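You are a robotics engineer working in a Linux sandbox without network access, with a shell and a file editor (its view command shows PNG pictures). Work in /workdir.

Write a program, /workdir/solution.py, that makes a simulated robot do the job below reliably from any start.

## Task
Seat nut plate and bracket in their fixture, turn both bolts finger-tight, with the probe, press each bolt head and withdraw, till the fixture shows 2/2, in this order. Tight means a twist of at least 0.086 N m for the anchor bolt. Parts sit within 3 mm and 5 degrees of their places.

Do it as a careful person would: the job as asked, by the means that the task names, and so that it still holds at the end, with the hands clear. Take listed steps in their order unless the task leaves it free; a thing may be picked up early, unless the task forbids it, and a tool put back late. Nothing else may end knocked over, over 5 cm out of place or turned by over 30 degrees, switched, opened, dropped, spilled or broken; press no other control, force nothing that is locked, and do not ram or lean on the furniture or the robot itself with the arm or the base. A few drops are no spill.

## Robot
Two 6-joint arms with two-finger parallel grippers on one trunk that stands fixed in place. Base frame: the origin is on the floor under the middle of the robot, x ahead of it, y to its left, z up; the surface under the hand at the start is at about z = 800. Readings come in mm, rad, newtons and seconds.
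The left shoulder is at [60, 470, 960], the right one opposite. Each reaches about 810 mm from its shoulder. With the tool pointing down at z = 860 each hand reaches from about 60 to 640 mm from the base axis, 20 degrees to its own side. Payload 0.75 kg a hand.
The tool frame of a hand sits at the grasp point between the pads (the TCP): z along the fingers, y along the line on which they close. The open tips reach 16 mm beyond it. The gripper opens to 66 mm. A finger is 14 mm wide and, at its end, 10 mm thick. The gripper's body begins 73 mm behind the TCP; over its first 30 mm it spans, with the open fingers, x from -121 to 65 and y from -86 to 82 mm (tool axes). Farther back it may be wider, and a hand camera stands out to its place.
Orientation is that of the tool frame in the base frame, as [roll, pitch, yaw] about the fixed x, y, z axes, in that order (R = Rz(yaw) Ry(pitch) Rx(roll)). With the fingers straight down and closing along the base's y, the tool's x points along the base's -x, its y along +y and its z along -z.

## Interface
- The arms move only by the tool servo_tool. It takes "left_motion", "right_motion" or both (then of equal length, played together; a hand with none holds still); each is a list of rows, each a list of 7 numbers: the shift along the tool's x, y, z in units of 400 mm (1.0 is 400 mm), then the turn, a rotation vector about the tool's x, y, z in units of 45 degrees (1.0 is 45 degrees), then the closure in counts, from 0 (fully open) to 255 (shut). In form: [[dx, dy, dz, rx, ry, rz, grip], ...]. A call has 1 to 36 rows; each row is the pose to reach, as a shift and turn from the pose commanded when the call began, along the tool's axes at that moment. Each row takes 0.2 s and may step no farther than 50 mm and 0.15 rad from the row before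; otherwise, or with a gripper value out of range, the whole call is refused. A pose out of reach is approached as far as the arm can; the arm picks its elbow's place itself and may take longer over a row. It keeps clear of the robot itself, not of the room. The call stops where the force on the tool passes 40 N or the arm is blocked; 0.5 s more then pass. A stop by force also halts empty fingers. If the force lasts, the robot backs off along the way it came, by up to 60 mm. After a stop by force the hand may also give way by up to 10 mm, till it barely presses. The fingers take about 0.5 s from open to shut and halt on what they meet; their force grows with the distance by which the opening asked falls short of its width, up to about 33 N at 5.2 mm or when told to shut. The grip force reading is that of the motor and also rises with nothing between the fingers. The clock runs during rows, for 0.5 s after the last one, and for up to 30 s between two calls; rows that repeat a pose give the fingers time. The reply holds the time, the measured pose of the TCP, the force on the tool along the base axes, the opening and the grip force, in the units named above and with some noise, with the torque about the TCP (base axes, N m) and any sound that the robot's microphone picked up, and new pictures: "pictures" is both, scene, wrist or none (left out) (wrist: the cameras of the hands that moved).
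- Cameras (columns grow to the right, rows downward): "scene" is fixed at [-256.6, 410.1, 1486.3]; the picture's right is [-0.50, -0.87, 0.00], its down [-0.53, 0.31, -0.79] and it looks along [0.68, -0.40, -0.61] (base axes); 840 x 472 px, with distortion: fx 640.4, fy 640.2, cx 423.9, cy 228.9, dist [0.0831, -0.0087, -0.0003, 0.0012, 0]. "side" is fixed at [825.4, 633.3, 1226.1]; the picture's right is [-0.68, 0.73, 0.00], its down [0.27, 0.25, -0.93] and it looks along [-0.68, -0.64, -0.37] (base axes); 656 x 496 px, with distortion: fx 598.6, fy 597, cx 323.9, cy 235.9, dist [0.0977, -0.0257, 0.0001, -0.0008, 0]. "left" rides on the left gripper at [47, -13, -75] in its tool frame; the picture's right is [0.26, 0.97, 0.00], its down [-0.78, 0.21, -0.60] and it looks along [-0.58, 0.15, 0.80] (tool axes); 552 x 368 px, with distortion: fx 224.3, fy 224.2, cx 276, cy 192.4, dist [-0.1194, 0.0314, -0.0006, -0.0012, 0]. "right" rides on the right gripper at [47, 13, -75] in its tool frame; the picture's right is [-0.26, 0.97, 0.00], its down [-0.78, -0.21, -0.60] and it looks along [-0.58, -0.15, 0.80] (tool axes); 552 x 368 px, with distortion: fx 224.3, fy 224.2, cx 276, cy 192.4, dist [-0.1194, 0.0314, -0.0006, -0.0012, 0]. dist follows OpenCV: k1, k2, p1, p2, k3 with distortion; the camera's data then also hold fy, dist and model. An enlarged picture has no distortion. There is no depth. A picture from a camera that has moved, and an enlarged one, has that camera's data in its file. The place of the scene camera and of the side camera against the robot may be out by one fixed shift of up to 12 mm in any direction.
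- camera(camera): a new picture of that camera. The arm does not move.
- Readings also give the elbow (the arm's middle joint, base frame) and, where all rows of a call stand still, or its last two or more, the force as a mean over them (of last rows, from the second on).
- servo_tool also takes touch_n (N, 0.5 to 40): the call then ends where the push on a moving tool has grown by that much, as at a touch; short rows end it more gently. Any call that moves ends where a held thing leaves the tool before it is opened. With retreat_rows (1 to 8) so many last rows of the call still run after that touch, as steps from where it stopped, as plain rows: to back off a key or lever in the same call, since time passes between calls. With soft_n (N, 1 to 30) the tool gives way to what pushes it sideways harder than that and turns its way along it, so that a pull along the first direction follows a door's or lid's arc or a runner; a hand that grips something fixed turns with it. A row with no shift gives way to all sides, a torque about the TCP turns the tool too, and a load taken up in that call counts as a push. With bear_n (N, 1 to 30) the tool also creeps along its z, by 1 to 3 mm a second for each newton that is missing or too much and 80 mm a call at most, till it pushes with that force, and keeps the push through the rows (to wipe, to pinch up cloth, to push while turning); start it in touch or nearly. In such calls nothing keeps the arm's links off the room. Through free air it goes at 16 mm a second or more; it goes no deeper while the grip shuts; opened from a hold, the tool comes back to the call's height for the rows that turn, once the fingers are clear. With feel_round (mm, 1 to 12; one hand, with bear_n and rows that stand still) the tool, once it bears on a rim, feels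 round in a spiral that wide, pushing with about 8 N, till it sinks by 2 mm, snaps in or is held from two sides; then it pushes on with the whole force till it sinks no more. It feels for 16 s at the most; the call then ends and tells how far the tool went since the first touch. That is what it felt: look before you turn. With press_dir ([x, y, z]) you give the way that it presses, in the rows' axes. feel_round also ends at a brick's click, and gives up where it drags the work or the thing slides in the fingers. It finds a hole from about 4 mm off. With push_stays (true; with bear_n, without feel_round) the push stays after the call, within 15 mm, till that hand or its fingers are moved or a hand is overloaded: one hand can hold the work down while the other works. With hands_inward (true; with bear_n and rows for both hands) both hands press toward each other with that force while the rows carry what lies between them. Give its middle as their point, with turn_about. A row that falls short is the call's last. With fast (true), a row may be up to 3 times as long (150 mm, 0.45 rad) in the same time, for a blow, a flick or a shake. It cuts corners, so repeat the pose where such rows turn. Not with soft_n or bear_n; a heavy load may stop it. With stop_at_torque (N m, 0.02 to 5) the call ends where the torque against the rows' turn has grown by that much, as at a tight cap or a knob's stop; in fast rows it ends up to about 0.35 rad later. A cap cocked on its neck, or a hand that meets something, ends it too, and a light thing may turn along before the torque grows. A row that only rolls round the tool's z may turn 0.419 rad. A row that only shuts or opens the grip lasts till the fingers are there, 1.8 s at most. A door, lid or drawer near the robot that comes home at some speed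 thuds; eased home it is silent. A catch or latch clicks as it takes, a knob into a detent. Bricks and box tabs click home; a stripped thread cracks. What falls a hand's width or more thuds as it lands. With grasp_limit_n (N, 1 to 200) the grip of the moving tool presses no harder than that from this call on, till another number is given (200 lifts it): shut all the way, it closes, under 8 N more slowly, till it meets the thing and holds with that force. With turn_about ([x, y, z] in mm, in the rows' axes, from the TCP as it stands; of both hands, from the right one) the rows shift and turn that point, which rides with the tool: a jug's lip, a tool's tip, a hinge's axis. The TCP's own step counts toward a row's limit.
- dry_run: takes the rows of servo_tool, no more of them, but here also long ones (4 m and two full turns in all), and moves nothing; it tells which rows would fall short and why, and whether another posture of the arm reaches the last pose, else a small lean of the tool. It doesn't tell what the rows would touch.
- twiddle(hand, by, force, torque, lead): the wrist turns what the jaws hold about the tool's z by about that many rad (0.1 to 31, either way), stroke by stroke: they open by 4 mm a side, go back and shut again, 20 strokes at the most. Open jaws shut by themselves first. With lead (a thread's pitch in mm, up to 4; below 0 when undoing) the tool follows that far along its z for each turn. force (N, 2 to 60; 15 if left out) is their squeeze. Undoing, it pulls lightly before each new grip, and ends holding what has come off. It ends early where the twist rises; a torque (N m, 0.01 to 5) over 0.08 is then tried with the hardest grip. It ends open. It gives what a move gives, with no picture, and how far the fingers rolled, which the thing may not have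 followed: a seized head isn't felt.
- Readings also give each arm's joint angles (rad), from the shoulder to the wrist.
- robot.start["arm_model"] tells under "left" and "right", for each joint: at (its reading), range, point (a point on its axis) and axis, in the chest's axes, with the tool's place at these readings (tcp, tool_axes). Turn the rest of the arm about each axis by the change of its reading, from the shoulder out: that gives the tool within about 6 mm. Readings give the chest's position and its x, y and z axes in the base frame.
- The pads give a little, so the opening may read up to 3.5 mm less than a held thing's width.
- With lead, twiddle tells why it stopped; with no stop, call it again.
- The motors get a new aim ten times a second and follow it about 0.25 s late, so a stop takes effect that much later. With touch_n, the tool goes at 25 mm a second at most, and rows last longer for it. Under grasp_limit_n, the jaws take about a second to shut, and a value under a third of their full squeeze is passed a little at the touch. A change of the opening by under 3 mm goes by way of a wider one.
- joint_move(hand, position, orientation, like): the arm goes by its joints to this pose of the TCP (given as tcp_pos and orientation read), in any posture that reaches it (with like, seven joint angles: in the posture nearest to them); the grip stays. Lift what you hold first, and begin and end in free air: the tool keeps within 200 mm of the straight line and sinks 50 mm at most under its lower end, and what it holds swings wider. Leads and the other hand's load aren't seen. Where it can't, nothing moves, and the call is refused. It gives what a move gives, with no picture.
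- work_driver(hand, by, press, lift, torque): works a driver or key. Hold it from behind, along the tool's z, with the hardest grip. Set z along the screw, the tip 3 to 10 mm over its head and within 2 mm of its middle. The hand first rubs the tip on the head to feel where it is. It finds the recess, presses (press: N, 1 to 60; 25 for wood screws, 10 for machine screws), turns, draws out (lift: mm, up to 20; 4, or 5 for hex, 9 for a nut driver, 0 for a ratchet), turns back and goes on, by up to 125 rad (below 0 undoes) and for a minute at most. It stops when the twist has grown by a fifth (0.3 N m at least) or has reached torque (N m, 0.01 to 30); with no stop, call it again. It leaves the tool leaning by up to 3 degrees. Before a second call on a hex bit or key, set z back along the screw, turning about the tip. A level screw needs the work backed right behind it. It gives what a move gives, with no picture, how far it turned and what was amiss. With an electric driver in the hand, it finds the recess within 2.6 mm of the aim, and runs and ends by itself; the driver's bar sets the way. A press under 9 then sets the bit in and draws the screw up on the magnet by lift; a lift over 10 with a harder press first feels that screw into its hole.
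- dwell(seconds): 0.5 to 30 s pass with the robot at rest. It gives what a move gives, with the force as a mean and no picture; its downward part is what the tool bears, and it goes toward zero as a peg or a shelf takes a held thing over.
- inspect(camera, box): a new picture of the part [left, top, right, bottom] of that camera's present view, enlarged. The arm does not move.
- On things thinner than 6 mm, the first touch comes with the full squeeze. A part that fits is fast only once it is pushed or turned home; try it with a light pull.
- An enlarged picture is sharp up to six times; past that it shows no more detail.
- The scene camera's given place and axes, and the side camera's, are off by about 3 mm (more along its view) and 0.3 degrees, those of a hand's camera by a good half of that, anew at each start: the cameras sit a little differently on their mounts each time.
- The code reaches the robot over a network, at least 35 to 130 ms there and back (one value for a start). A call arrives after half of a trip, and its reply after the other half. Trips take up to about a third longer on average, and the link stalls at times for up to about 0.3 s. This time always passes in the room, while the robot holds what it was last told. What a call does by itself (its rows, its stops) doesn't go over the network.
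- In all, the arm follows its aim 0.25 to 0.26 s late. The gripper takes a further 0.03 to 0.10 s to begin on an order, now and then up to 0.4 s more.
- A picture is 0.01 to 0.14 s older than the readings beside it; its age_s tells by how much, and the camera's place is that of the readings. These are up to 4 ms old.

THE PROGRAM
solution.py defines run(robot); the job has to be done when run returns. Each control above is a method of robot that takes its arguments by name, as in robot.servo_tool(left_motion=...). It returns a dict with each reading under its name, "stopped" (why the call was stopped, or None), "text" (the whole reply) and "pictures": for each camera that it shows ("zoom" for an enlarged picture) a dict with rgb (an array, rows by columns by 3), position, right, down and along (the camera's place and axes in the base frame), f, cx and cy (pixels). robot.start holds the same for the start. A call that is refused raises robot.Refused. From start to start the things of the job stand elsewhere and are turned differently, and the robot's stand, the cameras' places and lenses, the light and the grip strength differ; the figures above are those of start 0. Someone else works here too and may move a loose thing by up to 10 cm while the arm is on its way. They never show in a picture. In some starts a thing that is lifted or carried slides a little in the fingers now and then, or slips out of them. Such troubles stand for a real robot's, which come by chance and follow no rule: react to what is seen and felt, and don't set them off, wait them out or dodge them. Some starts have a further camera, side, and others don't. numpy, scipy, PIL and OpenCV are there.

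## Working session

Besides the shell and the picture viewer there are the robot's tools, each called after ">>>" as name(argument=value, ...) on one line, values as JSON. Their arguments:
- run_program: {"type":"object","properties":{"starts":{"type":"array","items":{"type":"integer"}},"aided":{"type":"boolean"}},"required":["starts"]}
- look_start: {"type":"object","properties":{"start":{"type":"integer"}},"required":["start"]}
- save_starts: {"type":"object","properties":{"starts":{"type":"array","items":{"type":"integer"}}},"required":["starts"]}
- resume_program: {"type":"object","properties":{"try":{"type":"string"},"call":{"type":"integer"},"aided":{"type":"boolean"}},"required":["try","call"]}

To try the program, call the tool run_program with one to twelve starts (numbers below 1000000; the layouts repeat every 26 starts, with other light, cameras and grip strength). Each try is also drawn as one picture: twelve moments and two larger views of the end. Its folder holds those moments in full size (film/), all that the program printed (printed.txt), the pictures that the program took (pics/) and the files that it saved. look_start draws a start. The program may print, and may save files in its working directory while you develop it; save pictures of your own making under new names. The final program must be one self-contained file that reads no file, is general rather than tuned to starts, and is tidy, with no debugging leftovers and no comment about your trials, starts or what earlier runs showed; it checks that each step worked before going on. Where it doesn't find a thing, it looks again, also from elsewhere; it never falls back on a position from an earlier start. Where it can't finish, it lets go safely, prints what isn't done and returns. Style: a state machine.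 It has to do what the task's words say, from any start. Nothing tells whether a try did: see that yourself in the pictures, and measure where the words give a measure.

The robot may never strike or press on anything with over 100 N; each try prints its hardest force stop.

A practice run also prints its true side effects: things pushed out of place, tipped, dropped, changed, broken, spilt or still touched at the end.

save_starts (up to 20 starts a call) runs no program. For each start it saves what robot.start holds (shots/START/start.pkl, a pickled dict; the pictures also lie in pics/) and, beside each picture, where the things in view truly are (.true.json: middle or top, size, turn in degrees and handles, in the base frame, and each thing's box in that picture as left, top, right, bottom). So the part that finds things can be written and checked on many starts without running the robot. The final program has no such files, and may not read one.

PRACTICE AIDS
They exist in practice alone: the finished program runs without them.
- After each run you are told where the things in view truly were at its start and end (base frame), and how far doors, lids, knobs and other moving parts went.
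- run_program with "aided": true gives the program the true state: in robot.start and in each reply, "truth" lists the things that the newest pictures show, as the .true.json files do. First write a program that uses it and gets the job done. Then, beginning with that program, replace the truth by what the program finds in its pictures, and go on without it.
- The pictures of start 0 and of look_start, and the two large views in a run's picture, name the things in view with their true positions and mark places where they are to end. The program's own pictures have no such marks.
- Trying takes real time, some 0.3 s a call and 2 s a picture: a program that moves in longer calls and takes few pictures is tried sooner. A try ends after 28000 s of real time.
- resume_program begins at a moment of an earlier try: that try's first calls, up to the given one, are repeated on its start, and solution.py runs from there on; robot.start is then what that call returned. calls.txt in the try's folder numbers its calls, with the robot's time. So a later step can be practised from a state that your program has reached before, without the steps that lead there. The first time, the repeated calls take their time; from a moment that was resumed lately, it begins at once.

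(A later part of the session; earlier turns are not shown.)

```bash
cd /workdir; cat src/d_view.py src/e_linkage.py src/f_belief.py
```

```text
# ---------------------------------------------------------------- pictures and fitting shapes to them

class Fit:
    """A pose found in a picture, how much of the shape's outline supports it, and how well it is pinned down."""

    def __init__(self, pose, support=0.0, seen=0.0, information=np.zeros((6, 6)), outline=0.0):
        self.pose, self.support, self.seen, self.information = pose, support, seen, information
        self.evidence = (support - 0.3) * outline

    @property
    def merit(self):
        return self.support - 0.3 * max(0.7 - self.seen, 0)


class View:
    """An undistorted picture, its camera's pose, and what is known to block its sight."""

    def __init__(self, picture, camera=None):
        self.rgb = np.ascontiguousarray(picture['rgb'])
        self.f, self.centre = picture['f'], np.array([picture['cx'], picture['cy']])
        self.size = np.array(self.rgb.shape[1::-1])
        self.camera = self.given_camera(picture) if camera is None else camera
        self.blockers, self.source, self.mask = [], None, None
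        self._slopes, self._responses = {}, {}

    @staticmethod
    def given_camera(picture):
        camera = frame(picture['position'], picture['right'], picture['down'], picture['along'])
        return shift(camera[:3, 3]) @ turn(rotation_vector(camera))

    @property
    def eye(self):
        return self.camera[:3, 3]

    def project(self, points):
        local = carry(inverse(self.camera), points)
        return self.centre + self.f * local[..., :2] / np.maximum(local[..., 2:], 1e-3)

    def ray(self, pixel):
        flat = (np.asarray(pixel, float) - self.centre) / self.f
        return np.concatenate([flat, np.ones_like(flat[..., :1])], axis=-1) @ self.camera[:3, :3].T

    def on_level(self, pixel, z):
        ray = self.ray(pixel)
        return self.eye + ray * (z - self.eye[2]) / ray[..., 2:]

    def scale(self, point):
        """Pixels to the millimetre at a point."""
        return self.f / max((point - self.eye) @ self.camera[:3, 2], 10.0)

    def shows(self, points, border=2):
        points = np.atleast_2d(points)
        pixels = self.project(points)
        shown = ((pixels > border) & (pixels < self.size - 1 - border)).all(axis=1)
        for shape, pose, margin in self.blockers:
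            back = inverse(pose)
            shown[shown] = ~shape.hides(carry(back, self.eye), carry(back, points[shown]), margin)
        return shown

    def from_above(self, points, border, scale):
        """The bench around some points as a camera in the same place would show it if it looked straight down."""
        height = self.eye[2] - TABLE
        low, high = (points[:, :2].min(axis=0) - border - self.eye[:2]), (points[:, :2].max(axis=0) + border - self.eye[:2])
        width, depth = ((high - low) * scale).astype(int)
        top = View(dict(rgb=np.zeros((depth, width, 3), np.uint8), f=scale * height, cx=-low[0] * scale, cy=high[1] * scale),
                   frame(self.eye, X, -Y, -Z))
        ground = top.on_level(np.dstack(np.meshgrid(np.arange(width), np.arange(depth))), TABLE)
        smooth = cv2.GaussianBlur(self.rgb, (0, 0), max(0.35 * self.scale(points.mean(axis=0)) / scale, 0.3))
        top.rgb = cv2.remap(smooth, self.project(ground).astype(np.float32), None, cv2.INTER_LINEAR,
                            borderMode=cv2.BORDER_REPLICATE)
        top.mask = np.zeros((depth, width), np.uint8)
        corners = np.array([(3, 3), (self.size[0] - 4, 3), self.size - 4, (3, self.size[1] - 4)])
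        cv2.fillConvexPoly(top.mask, top.project(self.eye + self.ray(corners)).clip(-9999, 9999).astype(np.int32), 1)
        return top

    def pass_over(self, shape, pose, whole):
        """Keeps a known thing out of searches: all that it covers, or just its edges."""
        if whole:
            for solid in shape.solids:
                hull = cv2.convexHull(self.project(carry(pose, solid.corners)).clip(-9999, 9999).astype(np.int32))
                cv2.fillConvexPoly(self.mask, hull, 0)
        for pixel in self.project(carry(pose, shape.visible_edges(carry(inverse(pose), self.eye))[0])).clip(-9999, 9999):
            cv2.circle(self.mask, pixel.astype(int).tolist(), int(2.5 * self.scale(pose[:3, 3])), 0, -1)

    def outline(self, shape, pose):
        """The shape's visible edge samples: points, pixels, outward normals, weights, darkness; and their share."""
        points, tangents, outward, lengths, dark = shape.visible_edges(carry(inverse(pose), self.eye))
        points, tangents, outward = carry(pose, points), tangents @ pose[:3, :3].T, outward @ pose[:3, :3].T
        pixels = self.project(points)
        along = self.project(points + 0.1 * tangents) - pixels
        normals = unit(along[:, ::-1] * [1, -1])
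        normals *= np.where(((self.project(points + 0.1 * outward) - pixels) * normals).sum(axis=1) < 0, -1, 1)[:, None]
        weights = lengths * np.linalg.norm(np.cross(tangents, unit(points - self.eye)), axis=1)
        shown = self.shows(points)
        return (points[shown], pixels[shown], normals[shown], weights[shown], dark[shown],
                weights[shown].sum() / max(weights.sum(), 1e-9))

    def slopes(self, blur):
        if blur not in self._slopes:
            smooth = cv2.GaussianBlur(np.sqrt(self.rgb.astype(np.float32) + 12) * 22, (0, 0), blur)
            self._slopes[blur] = [cv2.Scharr(smooth, cv2.CV_32F, *order, scale=(blur + 0.6) / 32) for order in ((1, 0), (0, 1))]
        return self._slopes[blur]

    @staticmethod
    def edge_strength(dx, dy, nx, ny):
        """How strongly the colour changes across a direction and not along it, and whether it gets lighter."""
        across, along = dx * nx + dy * ny, dx * ny - dy * nx
        strength = np.sqrt((across ** 2).mean(axis=-1)) - np.sqrt((along ** 2).mean(axis=-1))
        return np.maximum(strength, 0), across.sum(axis=-1) > 0

    def responses(self, shrink):
        """Edge maps for 16 signed directions, on a picture made smaller by `shrink`."""
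        if shrink not in self._responses:
            dx, dy = (slope[::shrink, ::shrink] for slope in self.slopes(max(0.8, 0.5 * shrink)))
            rising, falling = [], []
            for angle in np.arange(8) * np.pi / 8:
                strength, lighter = self.edge_strength(dx, dy, np.float32(np.cos(angle)), np.float32(np.sin(angle)))
                strength = strength ** 2 / (strength ** 2 + 20) * (1 if self.mask is None else self.mask[::shrink, ::shrink])
                for maps, side in ((rising, lighter), (falling, ~lighter)):
                    wide = cv2.dilate(strength * side, np.ones((3, 3), np.uint8))
                    maps.append(0.5 * (wide + strength * side))
            self._responses[shrink] = rising + falling
        return self._responses[shrink]

    def search(self, shape, poses, reach, level=False):
        """Tries each pose at every shift in the picture of up to `reach` mm; gives the best of each, best first."""
        scale = self.scale(carry(poses[0], shape.middle))
        shrink = int(np.clip(round(shape.grain * scale), 1, 8))
        radius = int(min(reach * scale, self.size.max()) / shrink) + 1
        signed = [np.pad(m, radius + 1) for m in self.responses(shrink)]
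        either = [np.maximum(a, b) for a, b in zip(signed[:8], signed[8:])] * 2
        found, width = [], 2 * radius + 1
        for pose in poses:
            _, pixels, normals, weights, dark, share = self.outline(shape, pose)
            if len(pixels) < 8:
                continue
            total = np.zeros((width, width), np.float32)
            bins = np.round(np.arctan2(normals[:, 1], normals[:, 0]) * 8 / np.pi).astype(int) % 16
            for (u, v), index, weight, is_dark in zip(np.round(pixels / shrink).astype(int) + 1, bins, weights, dark):
                total += (signed if is_dark else either)[index][v:v + width, u:u + width] * np.float32(weight)
            _, best, _, place = cv2.minMaxLoc(total)
            middle = carry(pose, shape.middle)
            pixel = self.project(middle) + (np.array(place) - radius) * shrink
            moved = self.on_level(pixel, middle[2]) if level else self.eye + unit(self.ray(pixel)) * length(middle - self.eye)
            found.append(Fit(shift(moved - middle) @ pose, best / weights.sum(), share))
        return sorted(found, key=lambda fit: -fit.support)

    def edges_near(self, pixels, normals, dark, reach):
        """The edges within `reach` pixels of each sample, along its normal: their offsets and strengths."""
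        blur = 0.8 if reach < 8 else 1.3
        steps = np.arange(-np.ceil(reach) - 1, np.ceil(reach) + 1.5)
        grid = (pixels[:, None] + normals[:, None] * steps[:, None]).astype(np.float32)
        dx, dy = (cv2.remap(slope, grid, None, cv2.INTER_LINEAR) for slope in self.slopes(blur))
        strength, lighter = self.edge_strength(dx, dy, normals[:, 0, None, None], normals[:, 1, None, None])
        strength = strength * (lighter | (dark[:, None] == 0))
        before, here, after = strength[:, :-2], strength[:, 1:-1], strength[:, 2:]
        offsets = steps[1:-1] + 0.5 * (after - before) / np.maximum(2 * here - before - after, 1e-6)
        peak = (here >= before) & (here > after)
        return np.where(peak, offsets, 0), np.where(peak, here, 0)

    def refine(self, shape, pose, expected, doubt, reach=2.5):
        """Pulls a pose onto the edges within `reach` mm, held to the expected pose as far as its covariance says."""
        scale = self.scale(carry(pose, shape.middle))
        prior, tight = np.linalg.inv(doubt), max(0.8, 0.2 * scale)
        for width in np.geomspace(max(reach * scale / 1.5, tight), tight, 5):
            points, pixels, normals, weights, dark, share = self.outline(shape, pose)
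            if len(points) < 8:
                return Fit(pose)
            offsets, strengths = self.edges_near(pixels, normals, dark, 2.5 * width)
            sure = strengths ** 2 / (strengths ** 2 + 12)
            local = carry(inverse(self.camera), points)
            pull = np.c_[normals, -(normals * local[:, :2]).sum(axis=1) / local[:, 2]] * self.f / local[:, 2:]
            pull = pull @ self.camera[:3, :3].T
            jacobian = np.c_[pull, np.cross(points - pose[:3, 3], pull)]
            twist, error = np.zeros(6), twist_between(expected, pose)
            for _ in range(5):
                near = np.exp(-0.5 * ((offsets - (jacobian @ twist)[:, None]) / width) ** 2)
                votes = sure * (strengths + 10) / 20 * near
                trust = votes.sum(axis=1) / (votes.sum(axis=1) + 0.15)
                target = (votes * offsets).sum(axis=1) / (votes.sum(axis=1) + 1e-9)
                weight = trust * weights / weights.sum() * min(60, weights.sum() * scale / 8) / width ** 2
                information = jacobian.T @ (jacobian * weight[:, None])
                twist = np.linalg.solve(information + prior, jacobian.T @ (weight * target) - prior @ error)
            pose = nudged(pose, twist)
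        near = np.exp(-0.5 * ((offsets - (jacobian @ twist)[:, None]) / (1.3 * width)) ** 2)
        support = float((sure * near).max(axis=1) @ weights / weights.sum())
        return Fit(pose, support * (0.7 if self.lacks_tint(shape, pose) else 1), share, information, weights.sum())

    def lacks_tint(self, shape, pose):
        points = carry(pose, shape.middle + np.outer(np.linspace(-0.85, 0.85, 15) * shape.high[1], Y))
        columns, rows = self.project(points[self.shows(points)]).astype(int).T
        colours = self.rgb[rows, columns] + 1.0
        return shape.tint is not None and len(rows) > 2 and np.median(colours @ shape.tint / colours.max(axis=1)) < 0.15

    def vagueness(self, shape, pose):
        """The doubt that any one picture leaves: mostly in the distance, which it tells only by a thing's size."""
        ray = carry(pose, shape.middle) - self.eye
        doubt = spread(0.06 + length(ray) / 1500, 0.2)
        doubt[:3, :3] += np.outer(ray, ray) * (0.004 ** 2 + (0.25 / shape.radius) ** 2)
        return doubt

    def locate(self, shape, expected, doubt):
        """The best fit of a shape within its doubt: straight from the expected pose, or after a search around it."""
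        ray = unit(carry(expected, shape.middle) - self.eye)
        about_middle = cross_matrix(ray) @ lever(expected[:3, :3] @ shape.middle)[:3]
        sigma = np.sqrt(np.diag(about_middle @ doubt @ about_middle.T))
        axis = expected[:3, 2]
        spin = min(2.5 * np.sqrt(axis @ doubt[3:, 3:] @ axis), shape.period / 2)
        reach = 3 * sigma.max()
        fits = [self.refine(shape, expected, expected, doubt, np.clip(reach / 2, 1.2, 3))]
        if reach > 2.5 or spin * shape.radius > 2.5:
            count = int(spin * shape.radius / 3)
            turned = [expected @ turn(Z * angle) for angle in np.arange(-count, count + 1) * spin / (count + 0.5)]
            rough = self.search(shape, turned, reach + 1)
            fits += [self.refine(shape, fit.pose, expected, doubt, 2.4 * shape.grain) for fit in rough[:2]]

        def merit(fit):
            twist = twist_between(expected, fit.pose)
            return fit.support - 0.002 * twist @ np.linalg.solve(doubt, twist)
        best = max(fits, key=merit)
        return self.refine(shape, best.pose, expected, doubt, 1.2) if merit(best) > 0.8 * best.support else Fit(expected)

    def agree(self, other, shape, fit, doubt):
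        """Takes a fit in this picture to another picture and back; gives the pose and support that both bear out."""
        def left_by(view, found):
            return np.linalg.inv(np.linalg.inv(doubt) + found.information) + view.vagueness(shape, found.pose) + spread(0.6, 0.3)
        there = other.locate(shape, fit.pose, left_by(self, fit) + other.vagueness(shape, fit.pose))
        back = self.refine(shape, there.pose, there.pose, left_by(other, there) + self.vagueness(shape, there.pose), 1.5)
        share = left_by(other, there) @ np.linalg.inv(left_by(other, there) + left_by(self, back))
        support = min(there.support, back.support) * 0.6 + max(there.support, back.support) * 0.4
        return Fit(nudged(there.pose, share @ twist_between(there.pose, back.pose)), support, (there.seen + back.seen) / 2)


# ---------------------------------------------------------------- one arm's links and joints

class Linkage:
    """Shoulder turn, shoulder lift, elbow, forearm roll, wrist bend and tool roll; the elbow points up."""
    UPPER, FORE, HAND, KINK = 305.85, 300.0, 199.7, 0.196

    def __init__(self, start, side):
        model = start['arm_model'][side]
        self.shoulder = np.round(np.add(start['chest position'], model['point'][1]))
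        mirror = np.sign(model['axis'][0][2])
        self.senses = np.array([mirror, 1, 1, mirror, 1, mirror])
        self.low, self.high = np.sort(np.delete(model['range'], 2, axis=0).T * self.senses, axis=0)

    def frames(self, q):
        """For each joint a frame whose origin lies on its axis, and last the tool's."""
        steps = (turn(Z * q[0]), turn(Y * (q[1] + self.KINK)), shift(Z * self.UPPER) @ turn(Y * (q[2] - self.KINK)),
                 turn(Z * q[3]), shift(Z * self.FORE) @ turn(Y * q[4]), turn(Z * q[5]), shift(Z * self.HAND))
        return list(itertools.accumulate(steps, np.matmul, initial=shift(self.shoulder)))[1:]

    def tool(self, q):
        return self.frames(q)[-1]

    def jacobian(self, q):
        *joints, tool = self.frames(q)
        axes = np.array([joint[:3, column] for joint, column in zip(joints, (2, 1, 1, 2, 1, 2))])
        return np.c_[np.cross(axes, [tool[:3, 3] - joint[:3, 3] for joint in joints]), axes].T

    def to_wrist(self, poses):
        return poses[..., :3, 3] - self.HAND * poses[..., :3, 2] - self.shoulder

    def spare_reach(self, poses):
        return self.UPPER + self.FORE - np.linalg.norm(self.to_wrist(poses), axis=-1)

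    def solve(self, poses, spare=1.0):
        """The joint angles for poses; where one is too far, the wrist is drawn back toward the shoulder."""
        x, y, z = np.moveaxis(self.to_wrist(poses), -1, 0)
        span = np.clip(np.sqrt(x * x + y * y + z * z), 50, self.UPPER + self.FORE - spare)
        bend = np.arccos((span ** 2 - self.UPPER ** 2 - self.FORE ** 2) / (2 * self.UPPER * self.FORE))
        heading = np.arctan2(y, x)
        lift = np.arctan2(np.hypot(x, y), z) - np.arctan2(self.FORE * np.sin(bend), self.UPPER + self.FORE * np.cos(bend))
        (cos_h, cos_p), (sin_h, sin_p) = np.cos([heading, lift + bend]), np.sin([heading, lift + bend])
        rows = np.moveaxis(poses[..., :3, :3], (-2, -1), (0, 1))
        outward = cos_h * rows[0] + sin_h * rows[1]
        forearm = sin_p * outward + cos_p * rows[2]
        roll = np.arctan2(cos_h * rows[1, 2] - sin_h * rows[0, 2], cos_p * outward[2] - sin_p * rows[2, 2])
        return np.stack([heading, lift - self.KINK, bend + self.KINK, roll, np.arccos(np.clip(forearm[2], -1, 1)),
                         np.arctan2(forearm[1], -forearm[0])], axis=-1)

    @staticmethod
    def spare_bend(q):
        """How far the wrist is from its straight position, and from the far side of that, where the forearm flips over."""
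        return q[..., 4] * (np.cos(q[..., 3]) + np.abs(np.sin(q[..., 3]))) - 0.3

    def eased(self, q):
        """The same joint angles, but short of the joints' ends, and with the wrist bent a little more if it has to be."""
        along, across = q[4] * np.cos(q[3]) - min(self.spare_bend(q), 0), q[4] * np.sin(q[3])
        roll = np.arctan2(across, along)
        inner = np.clip(np.r_[q[:3], roll, np.hypot(along, across)], self.low[:5] + 0.13, self.high[:5] - 0.13)
        return np.r_[inner, wrapped(q[5] + q[3] - roll)]


# ---------------------------------------------------------------- what is believed, and how surely

class Belief:
    """One Kalman filter over the joints' offsets, the cameras' mounts and the things' poses: six numbers a part."""

    def __init__(self):
        self.parts, self.covariance = [], np.zeros((0, 0))

    def block(self, part):
        if part not in self.parts:
            self.parts.append(part)
            self.covariance = np.pad(self.covariance, (0, 6))
        return slice(6 * self.parts.index(part), 6 * self.parts.index(part) + 6)

    def reset(self, part, doubt, links=()):
        """Gives a part a fresh error: one of its own with this covariance, on top of that of the linked parts."""
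        block = self.block(part)
        shared, total = self.reading(links) @ self.covariance, self.doubt(links) + doubt
        self.covariance[block], self.covariance[:, block] = shared, shared.T
        self.covariance[block, block] = total

    def loosen(self, part, doubt):
        block = self.block(part)
        self.covariance[block, block] += doubt

    def reading(self, links):
        matrix = np.zeros((6, len(self.covariance)))
        for part, link in links:
            matrix[:, self.block(part)] += link
        return matrix

    def doubt(self, links):
        matrix = self.reading(links)
        return matrix @ self.covariance @ matrix.T

    def learn(self, links, doubt, twist, information):
        """Takes in that a fit, begun with this doubt, moved by this twist and gained this information."""
        gain = self.covariance @ self.reading(links).T @ np.linalg.inv(doubt)
        self.covariance -= gain @ (doubt - np.linalg.inv(np.linalg.inv(doubt) + information)) @ gain.T
        self.covariance = (self.covariance + self.covariance.T) / 2
        for part, correction in zip(self.parts, (gain @ twist).reshape(-1, 6)):
            part.correct(correction)


class Body:
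    """Something with an estimated pose: in the base frame, or in the frame of the hand that it rides on."""

    def __init__(self, name, shape=None):
        self.name, self.shape, self.local, self.rider = name, shape, None, None
        self.examined, self.last_seen = False, None

    @property
    def found(self):
        return self.local is not None

    @property
    def pose(self):
        return self.local if self.rider is None else self.rider.pose @ self.local

    @property
    def middle(self):
        return carry(self.pose, self.shape.middle)

    def correct(self, twist):
        self.local = nudged(self.local, twist)

    def links(self, point):
        """How the errors of the filter's parts move a point that is fixed to this body."""
        if self.rider is None:
            return [(self, lever(point - self.pose[:3, 3]))]
        tool = self.rider.pose
        return [(self, lever(point - self.pose[:3, 3]) @ np.kron(np.eye(2), tool[:3, :3])),
                (self.rider, lever(point - tool[:3, 3]) @ self.rider.jacobian)]
```

```bash
cd /workdir; cat src/g_arm.py src/h_eyes.py
```

```text
# ---------------------------------------------------------------- moving a soft arm precisely

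class Setback(Exception):
    """A step did not work out; the state that it belongs to may be tried again."""


class Stopped(Setback):
    """The robot ended a motion by itself."""


class Arm:
    """An arm that is told true poses. It allows for its joints' offsets and for the slack that their friction leaves.

    `aim` is what the motors were last told. `edges` tells, for each joint, by how much its aim must lead it before
    it moves down or up. `caution` is extra room for its ways, which grows each time that it is stopped on one.
    """
    OPEN = 66.0
    SCATTER = np.array([1.2, 2.0, 2.0, 2.0, 2.2, 2.2]) / 1000
    MOST_BIAS = np.array([15, 45, 35, 15, 20, 15]) / 1000
    DEFT = np.array([0.25, 0.02, 1, 1, 1, 0])      # how readily each joint is used for fine moves
    SUBSETS = np.array(list(itertools.product((False, True), repeat=6)))[1:]

    def __init__(self, robot, side, belief):
        self.robot, self.side, self.belief = robot, side, belief
        self.linkage = Linkage(robot.start, side)
        self.offsets, self.closure, self.held, self.caution = np.zeros(6), 0.0, None, 0.0
        self.q = self.fused(self.read_joints(robot.start), self.read_pose(robot.start))
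        self.gap, self.force = robot.start[side + '_finger_gap'], np.zeros(3)
        self.aim, self.edges, self.heading = None, np.zeros((2, 6)), None
        self.forget_aim()
        belief.reset(self, np.diag((np.array([1.0, 1.0, 1.0, 2.5, 2.5, 3.0]) * DEG) ** 2))

    def forget_aim(self):
        sag = self.edges.mean(axis=0) * (0, 0.8, 0.8, 0, 0, 0)
        self.aim, self.edges, self.heading = self.q, sag + np.outer((-1, 1), self.slack(self.q)), np.zeros(6)

    def start_afresh(self):
        """Tells the motors outright to stay where they are, so that their aim is known again."""
        aim = self.linkage.eased(self.q + self.edges.mean(axis=0) * (0, 1, 1, 0, 0, 0))
        pose = self.linkage.tool(aim)
        self.note(self.robot.joint_move(hand=self.side, position=pose[:3, 3].tolist(),
                                        orientation=Rotation.from_matrix(pose[:3, :3]).as_euler('xyz').tolist(),
                                        like=np.insert(aim * self.linkage.senses, 2, 0).tolist()))
        self.forget_aim()
        self.aim = aim

    def slack(self, q):
        """Half the play of each joint; that of the shoulder grows with the arm's reach."""
        reach = length(self.linkage.frames(q)[4][:2, 3] - self.linkage.shoulder[:2])
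        return np.array([1.8, 2 + 0.04 * reach, 6.5, 2.6, 3.2, 2.4]) / 1000

    def read_pose(self, reply):
        axes = Rotation.from_euler('xyz', reply[self.side + '_orientation']).as_matrix()
        return frame(reply[self.side + '_tcp_pos'], *axes.T)

    def read_joints(self, reply):
        return np.delete(reply[self.side + '_joint angles'], 2) * self.linkage.senses

    def fused(self, rough, pose, roughness=0.0008):
        """The joint angles that agree best with rough ones and with a reading of the tool's pose."""
        weights = np.repeat([1 / 0.08, 1 / 0.0008], 3)
        effect, miss = self.linkage.jacobian(rough) * weights[:, None], twist_between(self.linkage.tool(rough), pose) * weights
        return rough + np.linalg.solve(effect.T @ effect + np.eye(6) / roughness ** 2, effect.T @ miss)

    def note(self, reply):
        q = self.fused(self.read_joints(reply), self.read_pose(reply))
        travel = np.minimum(np.abs(q - self.q), 0.5)
        self.belief.loosen(self, np.diag((travel + 0.2 * travel.max()) * (np.array([1, 1.5, 2, 4, 4, 3]) / 1000) ** 2))
        self.q, self.gap, self.force = q, reply[self.side + '_finger_gap'], np.array(reply[self.side + '_force'])
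        return reply

    def correct(self, change):
        self.offsets = self.offsets + change

    @property
    def joints(self):
        return self.q + self.offsets

    @property
    def pose(self):
        return self.linkage.tool(self.joints)

    @property
    def jacobian(self):
        return self.linkage.jacobian(self.joints)

    def send(self, aims, **options):
        """Tells the motors these joint angles in turn, with more rows between those that lie too far apart."""
        steps = []
        for last, aim in zip([self.aim, *aims], aims):
            twist = twist_between(self.linkage.tool(last), self.linkage.tool(aim))
            most = 0.4 if (aim[:5] == last[:5]).all() else 0.135
            steps += list(np.linspace(last, aim, int(max(length(twist[:3]) / 46, length(twist[3:]) / most)) + 2)[1:])
        for first in range(0, len(steps), 36):
            back, piece = inverse(self.linkage.tool(self.aim)), steps[first:first + 36]
            rows = [np.r_[twist_between(np.eye(4), back @ self.linkage.tool(aim)) / np.repeat([400, np.pi / 4], 3),
                          self.closure].tolist() for aim in piece]
            reply = self.note(self.robot.servo_tool(**{self.side + '_motion': rows}, **options))
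            self.aim = piece[-1]
            if reply['stopped']:
                self.forget_aim()
                raise Stopped(f'the {self.side} arm {reply["stopped"]}')
            if 'out of reach' in reply['text']:
                self.forget_aim()
                raise Setback(f'the {self.side} arm fell short')

    def play(self, path, touching=False):
        """Runs through true joint angles, a row each, aiming past them by the slack.

        What a joint then still lacks is put down to its friction and load, unless the hand may be touching something.
        """
        for first in range(0, len(path), 24):
            piece = np.array(path[first:first + 24]) - self.offsets
            lead, slack, run, aims = self.aim - self.q, self.slack(self.q), np.zeros(6), []
            for q, step in zip(piece, np.diff(piece, axis=0, prepend=[self.q])):
                edges = self.edges + np.outer((-1, 1), self.slack(q) - slack)
                lead = lead + np.minimum(np.abs(step) / 0.0008, 1) * (np.where(step > 0, edges[1], edges[0]) - lead)
                run = np.where(run * step < 0, 0, run) + step
                aims.append(q + lead)
            self.send(aims + aims[-1:])
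            self.edges, moved = edges, np.abs(run) > 0.0008
            self.heading = np.where(moved, np.sign(run), self.heading)
            if not touching:
                self.learn_edges((piece[-1] - self.q) * moved, run)

    def learn_edges(self, lack, run):
        """Shifts the edge that each joint ran toward; after a long run the other edge follows it."""
        ahead, joints = (run > 0).astype(int), np.arange(6)
        edge = self.edges[ahead, joints] + np.clip(lack, -0.02, 0.02) * np.interp(np.abs(lack), (0.003, 0.012), (0.35, 0.8))
        usual, share = 2 * self.slack(self.q), np.minimum(np.abs(run) / 0.04, 1)
        sign = 2 * ahead - 1
        width = np.clip(sign * (edge - self.edges[1 - ahead, joints]), 0.6 * usual, 1.4 * usual)
        self.edges[ahead, joints], self.edges[1 - ahead, joints] = edge, edge - sign * (width + share * (usual - width))
        bias = self.edges.mean(axis=0)
        self.edges += np.clip(bias, -self.MOST_BIAS, self.MOST_BIAS) - bias

    def paced(self, corners, pace):
        """Joint angles along straight runs between corners, at up to `pace` mm a row, easing in and out."""
        dense = np.vstack([np.linspace(a, b, 12, endpoint=False) for a, b in zip(corners, corners[1:])] + [corners[-1]])
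        poses = [self.linkage.tool(q) for q in dense]
        twists = np.array([twist_between(a, b) for a, b in zip(poses, poses[1:])])
        cost = np.maximum(np.linalg.norm(twists[:, :3], axis=1), 330 * np.linalg.norm(twists[:, 3:], axis=1))
        way = np.r_[0, np.cumsum(cost + 1e-6)]
        steps = np.ones(int(way[-1] / pace) + 2)
        steps[[0, -1]] = 0.5
        marks = np.cumsum(steps) / steps.sum() * way[-1]
        return np.column_stack([np.interp(marks, way, column) for column in dense.T])

    def follow(self, corners, pace, touching=False):
        self.play(self.paced([self.joints, *corners], pace), touching)
        if not touching and length(self.miss(self.linkage.tool(corners[-1]), (0, 0, 0))[:3]) > 20:
            raise Setback(f'the {self.side} arm is held up')

    def glide(self, target, pace=12.0, touching=False):
        """Goes the straight way to a pose."""
        start = self.pose
        twist = twist_between(start, target)
        shares = np.linspace(0, 1, int(length(twist[:3]) / 15) + 2)[1:]
        corners = np.array([self.linkage.eased(self.linkage.solve(nudged(start, share * twist))) for share in shares])
        corners[:, 5] = np.unwrap(np.r_[self.joints[5], corners[:, 5]])[1:]
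        self.follow(corners, pace, touching)

    def miss(self, target, point):
        """The twist from the hand to its target, about a point of the hand."""
        pose = self.pose
        return np.r_[carry(target, point) - carry(pose, point), twist_between(pose, target)[3:]]

    def settle(self, target, point=(0, 0, 10), across=0.6, upward=1.0, degrees=1.0):
        """Closes in on a pose, each time moving just those joints whose scatter is worth it; what is left is nudged."""
        weights, edges = 1 / np.r_[across, across, upward, np.broadcast_to(degrees, 3) * DEG], self.edges.copy()
        for _ in range(5):
            miss = self.miss(target, point) * weights
            if np.abs(miss).max() < 1:
                return
            if (self.jacobian @ (self.edges - edges).mean(axis=0))[2] < -5 and miss[2] * upward < -2:
                self.edges = edges
                raise Setback(f'the {self.side} hand rests on something')
            effect = lever(self.pose[:3, :3] @ point) @ self.jacobian * weights[:, None]
            slack, best = self.slack(self.q), (np.inf, None)
            for subset in self.SUBSETS:
                part, step = effect[:, subset], np.zeros(6)
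                step[subset] = np.linalg.solve(part.T @ part + 300 * np.eye(subset.sum()), part.T @ miss)
                scatter = np.hypot(self.SCATTER, 0.25 * slack * (step * self.heading < 0)) * subset
                cost = ((miss - effect @ step) ** 2).sum() + 0.5 * ((effect * scatter) ** 2).sum()
                best = min(best, (cost, step), key=lambda pair: pair[0])
            self.play([self.joints + best[1] * min(1, 0.03 / max(np.abs(best[1]).max(), 1e-9))])
        for _ in range(4):
            if np.abs(self.miss(target, point) * weights)[:3].max() > 1.3:
                self.nudge(target, point)

    def nudge(self, target, point, touching=False):
        """Brings a point of the hand a little way to its target, sparing the shoulder, which has the most play."""
        effect, miss = (lever(self.pose[:3, :3] @ point) @ self.jacobian)[:3] * self.DEFT, self.miss(target, point)[:3]
        step = np.linalg.solve(effect @ effect.T + 100 * np.eye(3), miss) @ effect * self.DEFT
        self.play(np.linspace(self.joints, self.joints + step, int(length(miss) / 1.5) + 2)[1:], touching)

    def circle(self, point, radius):
        """Swings a point of the hand round its aim, with a little roll; from the wrist, so that the push stays the same."""
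        ease = np.array([0.25, 0.02, 0.05, 1, 1, 0])
        effect = (lever(self.pose[:3, :3] @ point) @ self.jacobian)[:3] * ease
        angles = np.linspace(0, 3 * np.pi, 26)
        radii = radius * np.clip(np.minimum(angles, angles[::-1]) / 1.8, 0, 1)
        ways = np.column_stack([radii * np.cos(angles), radii * np.sin(angles), 0 * angles])
        steps = np.linalg.solve(effect @ effect.T + np.diag([0, 0, 30]), ways.T).T @ effect * ease
        steps[:, 5] = radii / 200 * np.sin(2.5 * angles)
        self.send(list(self.aim + steps[1:]) + [self.aim])

    def roll(self, angle, step=0.39, **options):
        """Turns the last joint alone to this true angle."""
        aim = np.r_[self.aim[:5], angle - self.offsets[5]]
        self.send(list(np.linspace(self.aim, aim, int(abs(aim[5] - self.aim[5]) / step) + 2)[1:]) + [aim] * 2, **options)

    def wait(self, seconds):
        self.note(self.robot.dwell(seconds=seconds))

    def set_gap(self, gap, force=200):
        self.closure = float(np.clip(255 * (1 - gap / self.OPEN), 0, 255))
        self.send([self.aim] * 2, grasp_limit_n=force)


# ---------------------------------------------------------------- cameras, and following things with them

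class Camera(Body):
    """A camera, fixed or on a hand. Its pictures are taken enlarged around points of interest."""

    def __init__(self, robot, name, belief, arm=None):
        super().__init__(name)
        self.robot, self.belief, self.rider = robot, belief, arm
        picture = robot.start['pictures'][name]
        self.size = np.array(picture['rgb'].shape[1::-1])
        self.matrix = np.array([[picture['f'], 0, picture['cx']], [0, picture.get('fy', picture['f']), picture['cy']], [0, 0, 1]])
        self.distortion = np.array(picture.get('dist', np.zeros(5)), float)
        self.local = View.given_camera(picture)
        if arm is not None:
            self.local = inverse(arm.read_pose(robot.start)) @ self.local
        self.given_mount, self.calibrated = self.local, False
        belief.reset(self, spread(9, 0.4) if arm is None else spread(1.8, 0.25))

    def frame_for(self, points, border):
        """The box of the camera's own picture that holds these points, or None if they are out of its sight."""
        local = carry(inverse(self.pose), points)
        flat = np.clip(local[:, :2] / np.maximum(local[:, 2:], 1e-3), -1.6, 1.6)
        pixels = cv2.projectPoints(np.c_[flat, np.ones(len(flat))], np.zeros(3), np.zeros(3), self.matrix, self.distortion)[0][:, 0]
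        pad = border * self.matrix[0, 0] / max(local[:, 2].mean(), 50)
        low, high = np.maximum(pixels.min(axis=0) - pad, 0), np.minimum(pixels.max(axis=0) + pad, self.size)
        if (high - low < 4).any():
            return None
        half = max((high - low) / self.size, key=abs).clip(1 / 6, 1) * self.size / 2
        middle = np.clip((low + high) / 2, half, self.size - half)
        return [int(round(value)) for value in (*(middle - half), *(middle + half))]

    def shoot(self, points=None, border=10):
        box_ = [0, 0, *self.size.tolist()] if points is None else self.frame_for(np.atleast_2d(points), border)
        if box_ is None:
            return None
        picture = self.robot.inspect(camera=self.name, box=box_)['pictures']['zoom']
        if self.rider is not None:
            self.rider.q = self.rider.fused(self.rider.q, View.given_camera(picture) @ inverse(self.given_mount), 0.002)
        view = View(picture, self.pose)
        view.source = self
        return view

    def calibrate(self):
        """Finds where the camera sits on its hand from where it sees the fingers, unless that is known already."""
        if self.calibrated:
            return
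        tool, fingers = self.rider.pose, finger_shape(self.rider.gap)
        view = self.shoot(carry(tool, fingers.corners[fingers.corners[:, 2] > 0]), 14)
        view.camera = self.local
        links = [(self, -lever(-self.local[:3, 3]))]
        doubt = self.belief.doubt(links) + spread(0.3, 0.1)
        rough = view.search(fingers, [np.eye(4)], 6)
        fit = view.refine(fingers, rough[0].pose, np.eye(4), doubt, 3) if rough else Fit(None)
        self.calibrated = fit.support > 0.6
        say('   CALIB', self.name, fit.support)
        if self.calibrated:
            self.belief.learn(links, doubt, twist_between(np.eye(4), fit.pose), fit.information)
```

```bash
cd /workdir; cat src/i_bench.py
```

```text
# ---------------------------------------------------------------- the bench: its things, and the room between them

FRONT, BACK, RIGHT_END, LEFT_END = -117.5, 152.0, -450.0, 490.0     # the free strip of the bench, about the fixture
RAG = -322.0                                                        # nothing is put down farther to the right
BENCH_TOP = Shape([box((FRONT, 600), (-570, 1200), (-40, 0))], 200)
FURNITURE = Shape([box((BACK + 2, 600), (-290, 290), (0, 12)), box((172, 600), (-570, 1200), (0, 64)),
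                   box((220, 280), (-280, -205), (0, 130)), box((220, 280), (205, 280), (0, 130)),
                   box((200, 600), (560, 1200), (0, 420))], 200)
ROBOT_BEAM = Shape([box((-200, 195), (-640, 640), (600, 845))], 200)
UNSEEN = {shape: Shape([box((215, 1000), (-1000, 1000), (600, TABLE + shape.high[2] + 10))], 400)
          for shape in (PLATE, BRACKET, BOLT, PROBE)}               # the room that a thing of unknown place may take up


def lattice(x, y, z, step):
    """Points on the faces of a box."""
    points = np.array(list(itertools.product(*(np.linspace(a, b, int(abs(b - a) / step) + 2) for a, b in (x, y, z)))))
    return points[((points == points.min(axis=0)) | (points == points.max(axis=0))).any(axis=1)]


def hand_cloud():
    """Rows of point, wanted clearance, and the side to which the point moves as the fingers open."""
    rows = []
    for z, half, thick in ((16.2, 7.5, 9.7), (12, 7.5, 9.7), (8, 7.5, 9.7), (3, 7.5, 9.7), (-3, 7.5, 9.7), (-8, 7.5, 9.7),
                           (-13, 8.5, 23.5), (-20, 18.5, 23.5), (-28, 18.5, 23.5), (-35, 18.5, 23.5), (-42, 27, 25.5),
                           (-56, 27, 25.5), (-70, 27, 25.5)):
        outline = np.unique(lattice((-half, half), (0 if z > -10 else 3, thick), (z, z), 4 if z > -15 else 8), axis=0)
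        rows += [(x, side * y, z, np.interp(z, (-60, -30, 0), (4, 1.6, 1.6)), side) for x, y, _ in outline for side in (1, -1)]
    for x, y, z in (((-40, 30), (-86, 86), (-110, -73)), ((25, 66), (-32, 32), (-110, -72)),
                    ((-122, -35), (-40, 40), (-165, -88)), ((-45, 35), (-45, 45), (-200, -110))):
        rows += [(*point, 7, 0) for point in lattice(x, y, z, 19)]
    return np.array(rows)


HAND = hand_cloud()


class Bench:
    """Knows where the things are, keeps that up from pictures, and tells how much room a motion has."""

    def __init__(self, belief):
        self.belief = belief
        self.fixture, self.holder, self.block = Body('fixture', FIXTURE), Body('holder', HOLDER), Body('block', BLOCK)
        self.plate, self.bracket, self.probe = Body('nut plate', PLATE), Body('bracket', BRACKET), Body('probe', PROBE)
        self.bolts = [Body('first bolt', BOLT), Body('second bolt', BOLT)]
        self.loose = [self.probe, self.bracket, self.plate, *self.bolts]
        self.things = [self.fixture, self.holder, self.block, *self.loose]

    def set_down(self, thing, pose, mm, degrees):
        if thing.rider is not None:
            thing.rider.held = None
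        thing.local, thing.rider, thing.examined = pose, None, False
        self.belief.reset(thing, spread(mm, degrees), () if thing is self.fixture else self.fixture.links(pose[:3, 3]))

    def settle_at(self, thing, pose):
        """Takes a well seen pose; if it is near one of rest on the bench, that is what it is."""
        shape = thing.shape
        tilt = min(STANCES.get(shape, (0,)), key=lambda tilt: abs(tilt - tilt_of(pose)))
        rest = unspun(shape, resting(shape, *carry(pose, shape.middle)[:2], heading_of(pose), tilt), pose)
        misses = carry(rest, shape.corners) - carry(pose, shape.corners)
        if np.linalg.norm(misses * (1, 1, 0.65), axis=1).max() < 3 + shape.radius / 40 and abs(tilt - tilt_of(pose)) < 10 * DEG:
            self.set_down(thing, rest, (1.5, 1.5, 0.4), (0.3, 0.3, 2) if tilt % np.pi == 0 else 2)
        else:
            self.set_down(thing, pose, 1.0, 60 / shape.radius)
        thing.examined = True

    def level(self, thing, height):
        """Takes a thing to stand upright on the fixture at this height."""
        heading = np.arctan2(thing.pose[1, 0], thing.pose[0, 0])
        self.set_down(thing, resting(thing.shape, *thing.middle[:2], heading, 0, TABLE + height), (0.8, 0.8, 0.5), (0.2, 0.2, 40 / thing.shape.radius))
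        thing.examined = True

    def fix(self, thing, height):
        self.level(thing, height)
        self.loose.remove(thing)

    def holds(self, point):
        x, y, z = carry(inverse(self.fixture.pose), point)
        return FRONT - 3 < x < BACK + 22 and RIGHT_END < y < LEFT_END and -10 < z < 160

    def admits(self, thing, pose, depth):
        """Whether a thing at this pose would sink into nothing by more than that depth; a shank may be in a hole."""
        for shape, place in self.obstacles([thing]):
            in_hole = thing.shape is BOLT and shape in (PLATE, BRACKET, BLOCK)
            cloud = carry(pose, thing.shape.cloud[thing.shape.cloud[:, 2] >= (SHANK if in_hole else -1)])
            if shape not in (HOLDER, *UNSEEN.values()) and self.clearance(cloud, np.full(len(cloud), -depth), [(shape, place)]) < 0:
                return False
        return True

    @staticmethod
    @contextlib.contextmanager
    def without(thing):
        """For planning: as if a thing were not there."""
        before, thing.local, thing.examined = (thing.local, thing.examined), None, True
        try:
            yield
        finally:
            thing.local, thing.examined = before

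    def let_fall(self, thing):
        """Takes a thing that has left a hand to lie straight below, on whatever is there."""
        self.set_down(thing, thing.pose, 5, 5)
        while thing.middle[2] > TABLE and self.admits(thing, shift(0, 0, -3) @ thing.pose, 1):
            thing.local = shift(0, 0, -3) @ thing.pose

    def lose(self, thing):
        self.set_down(thing, thing.pose, 1, 1)
        thing.last_seen, thing.local = thing.middle, None

    def take_up(self, thing, arm, local):
        thing.local, thing.rider, arm.held = local, arm, thing
        self.belief.reset(thing, spread((1.0, 0.8, 1.0), (1, 1, 5)) if thing.shape is BOLT else spread((1.5, 0.8, 1.5), (3, 4, 3)))

    def note_swing(self, thing, view):
        """Takes it in if a picture shows that a held thing has swung about the line between the pads, or slid down."""
        shape, believed, pads = thing.shape, thing.pose, thing.rider.pose @ shift(0, 0, 13)
        widest = (56 if shape is BOLT else 21) * DEG
        slips = {BOLT: [turn(Z * spin * DEG) for spin in range(0, 60, 15)],
                 PROBE: [shift(0, 0, -slide) for slide in range(0, 36, 5)]}.get(shape, [np.eye(4)])
        poses = [pads @ turn(Y * swing) @ inverse(pads) @ believed @ slip for swing in np.linspace(-widest, widest, 15) for slip in slips]
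        fits = [view.refine(shape, fit.pose, fit.pose, spread((1.5, 0.7, 1.5), (2, 4, 4), pads), 1.5)
                for fit in view.search(shape, poses, 5)[:4]]
        best = max(fits, key=lambda fit: fit.evidence, default=Fit(believed))
        unswung = view.locate(shape, believed, spread(1.0, (1, 1, 10 if shape is BOLT else 1), believed))
        say('   SWING', thing.name, '%.2f -> %.2f x%.2f' % (unswung.support, best.support, best.evidence / max(unswung.evidence, 1e-3)), tw(twist_between(believed, best.pose)))
        if best.support > 0.54 and best.evidence > (1.6 if shape is BOLT else 1.25) * unswung.evidence:
            say('   SWUNG')
            self.take_up(thing, thing.rider, inverse(thing.rider.pose) @ best.pose)

    def blockers(self, view, seen=None):
        """What may stand between a camera and a thing."""
        found = [(thing.shape, thing.pose, 0.6) for thing in self.things if thing.found and thing is not seen]
        arm = view.source.rider
        return found + ([] if arm is None else [(finger_shape(arm.gap, whole=True), arm.pose, 0.8)])

    def track(self, thing, view, least=0.45):
        """Fits a thing near where it is expected; a good fit goes into the belief."""
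        if view is None:
            return False
        view.camera, view.blockers = view.source.pose, self.blockers(view, thing)
        expected = thing.pose
        origin = expected[:3, 3]
        links = thing.links(origin) + [(part, -link) for part, link in view.source.links(origin)]
        doubt = self.belief.doubt(links) + view.vagueness(thing.shape, expected)
        if thing.shape is BOLT:     # the top of its head shows well, its flange and so its tilt don't
            about_top = lever(-BOLT_TOP * expected[:3, 2])
            doubt += about_top @ spread(0, (5, 5, 0), expected) @ about_top.T
        fit = view.locate(thing.shape, expected, doubt)
        if fit.support < least or fit.seen < 0.1:
            return False
        self.belief.learn(links, doubt, twist_between(expected, fit.pose), fit.information)
        view.camera = view.source.pose
        return True

    def obstacles(self, without=()):
        fixed = [(ROBOT_BEAM, np.eye(4))] + [(shape, self.fixture.pose) for shape in (BENCH_TOP, FURNITURE) if self.fixture.found]
        fixed += [(UNSEEN[thing.shape], np.eye(4)) for thing in self.loose if thing.rider is None and not thing.examined]
        return fixed + [(thing.shape, thing.pose) for thing in self.things
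                        if thing.found and thing.rider is None and thing not in without]

    @staticmethod
    def clearance(points, wanted, obstacles, enough=12.0):
        """By how much the points clear the obstacles beyond what each of them wants, counted up to `enough`."""
        least = enough
        for shape, pose in obstacles:
            local = carry(inverse(pose), points)
            near = np.maximum(shape.low - local, local - shape.high).max(axis=1) < wanted + least
            for solid in shape.solids if near.any() else ():
                close = np.flatnonzero(near)
                close = close[np.maximum(solid.low - local[close], local[close] - solid.high).max(axis=1) < wanted[close] + least]
                if len(close):
                    least = min(least, (solid.distance(local[close]) - wanted[close]).min())
        return least

    @staticmethod
    def arm_cloud(arm, q, gap, held=None):
        """Points of an arm, its hand and what that holds, with the clearance that each wants."""
        frames = arm.linkage.frames(q)
        elbow, wrist = frames[2][:3, 3], frames[4][:3, 3]
        links = np.vstack([np.linspace((arm.linkage.shoulder + elbow) / 2, elbow, 6), np.linspace(elbow, wrist, 12)])
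        points = [carry(frames[-1], HAND[:, :3] + np.outer(HAND[:, 4], Y * gap / 2)), links]
        wanted = [HAND[:, 3], np.full(len(links), 45.0)]
        if held is not None:
            points.append(carry(frames[-1] @ held.local, held.shape.cloud))
            wanted.append(np.full(len(held.shape.cloud), 1.0))
        return np.vstack(points), np.concatenate(wanted)
```

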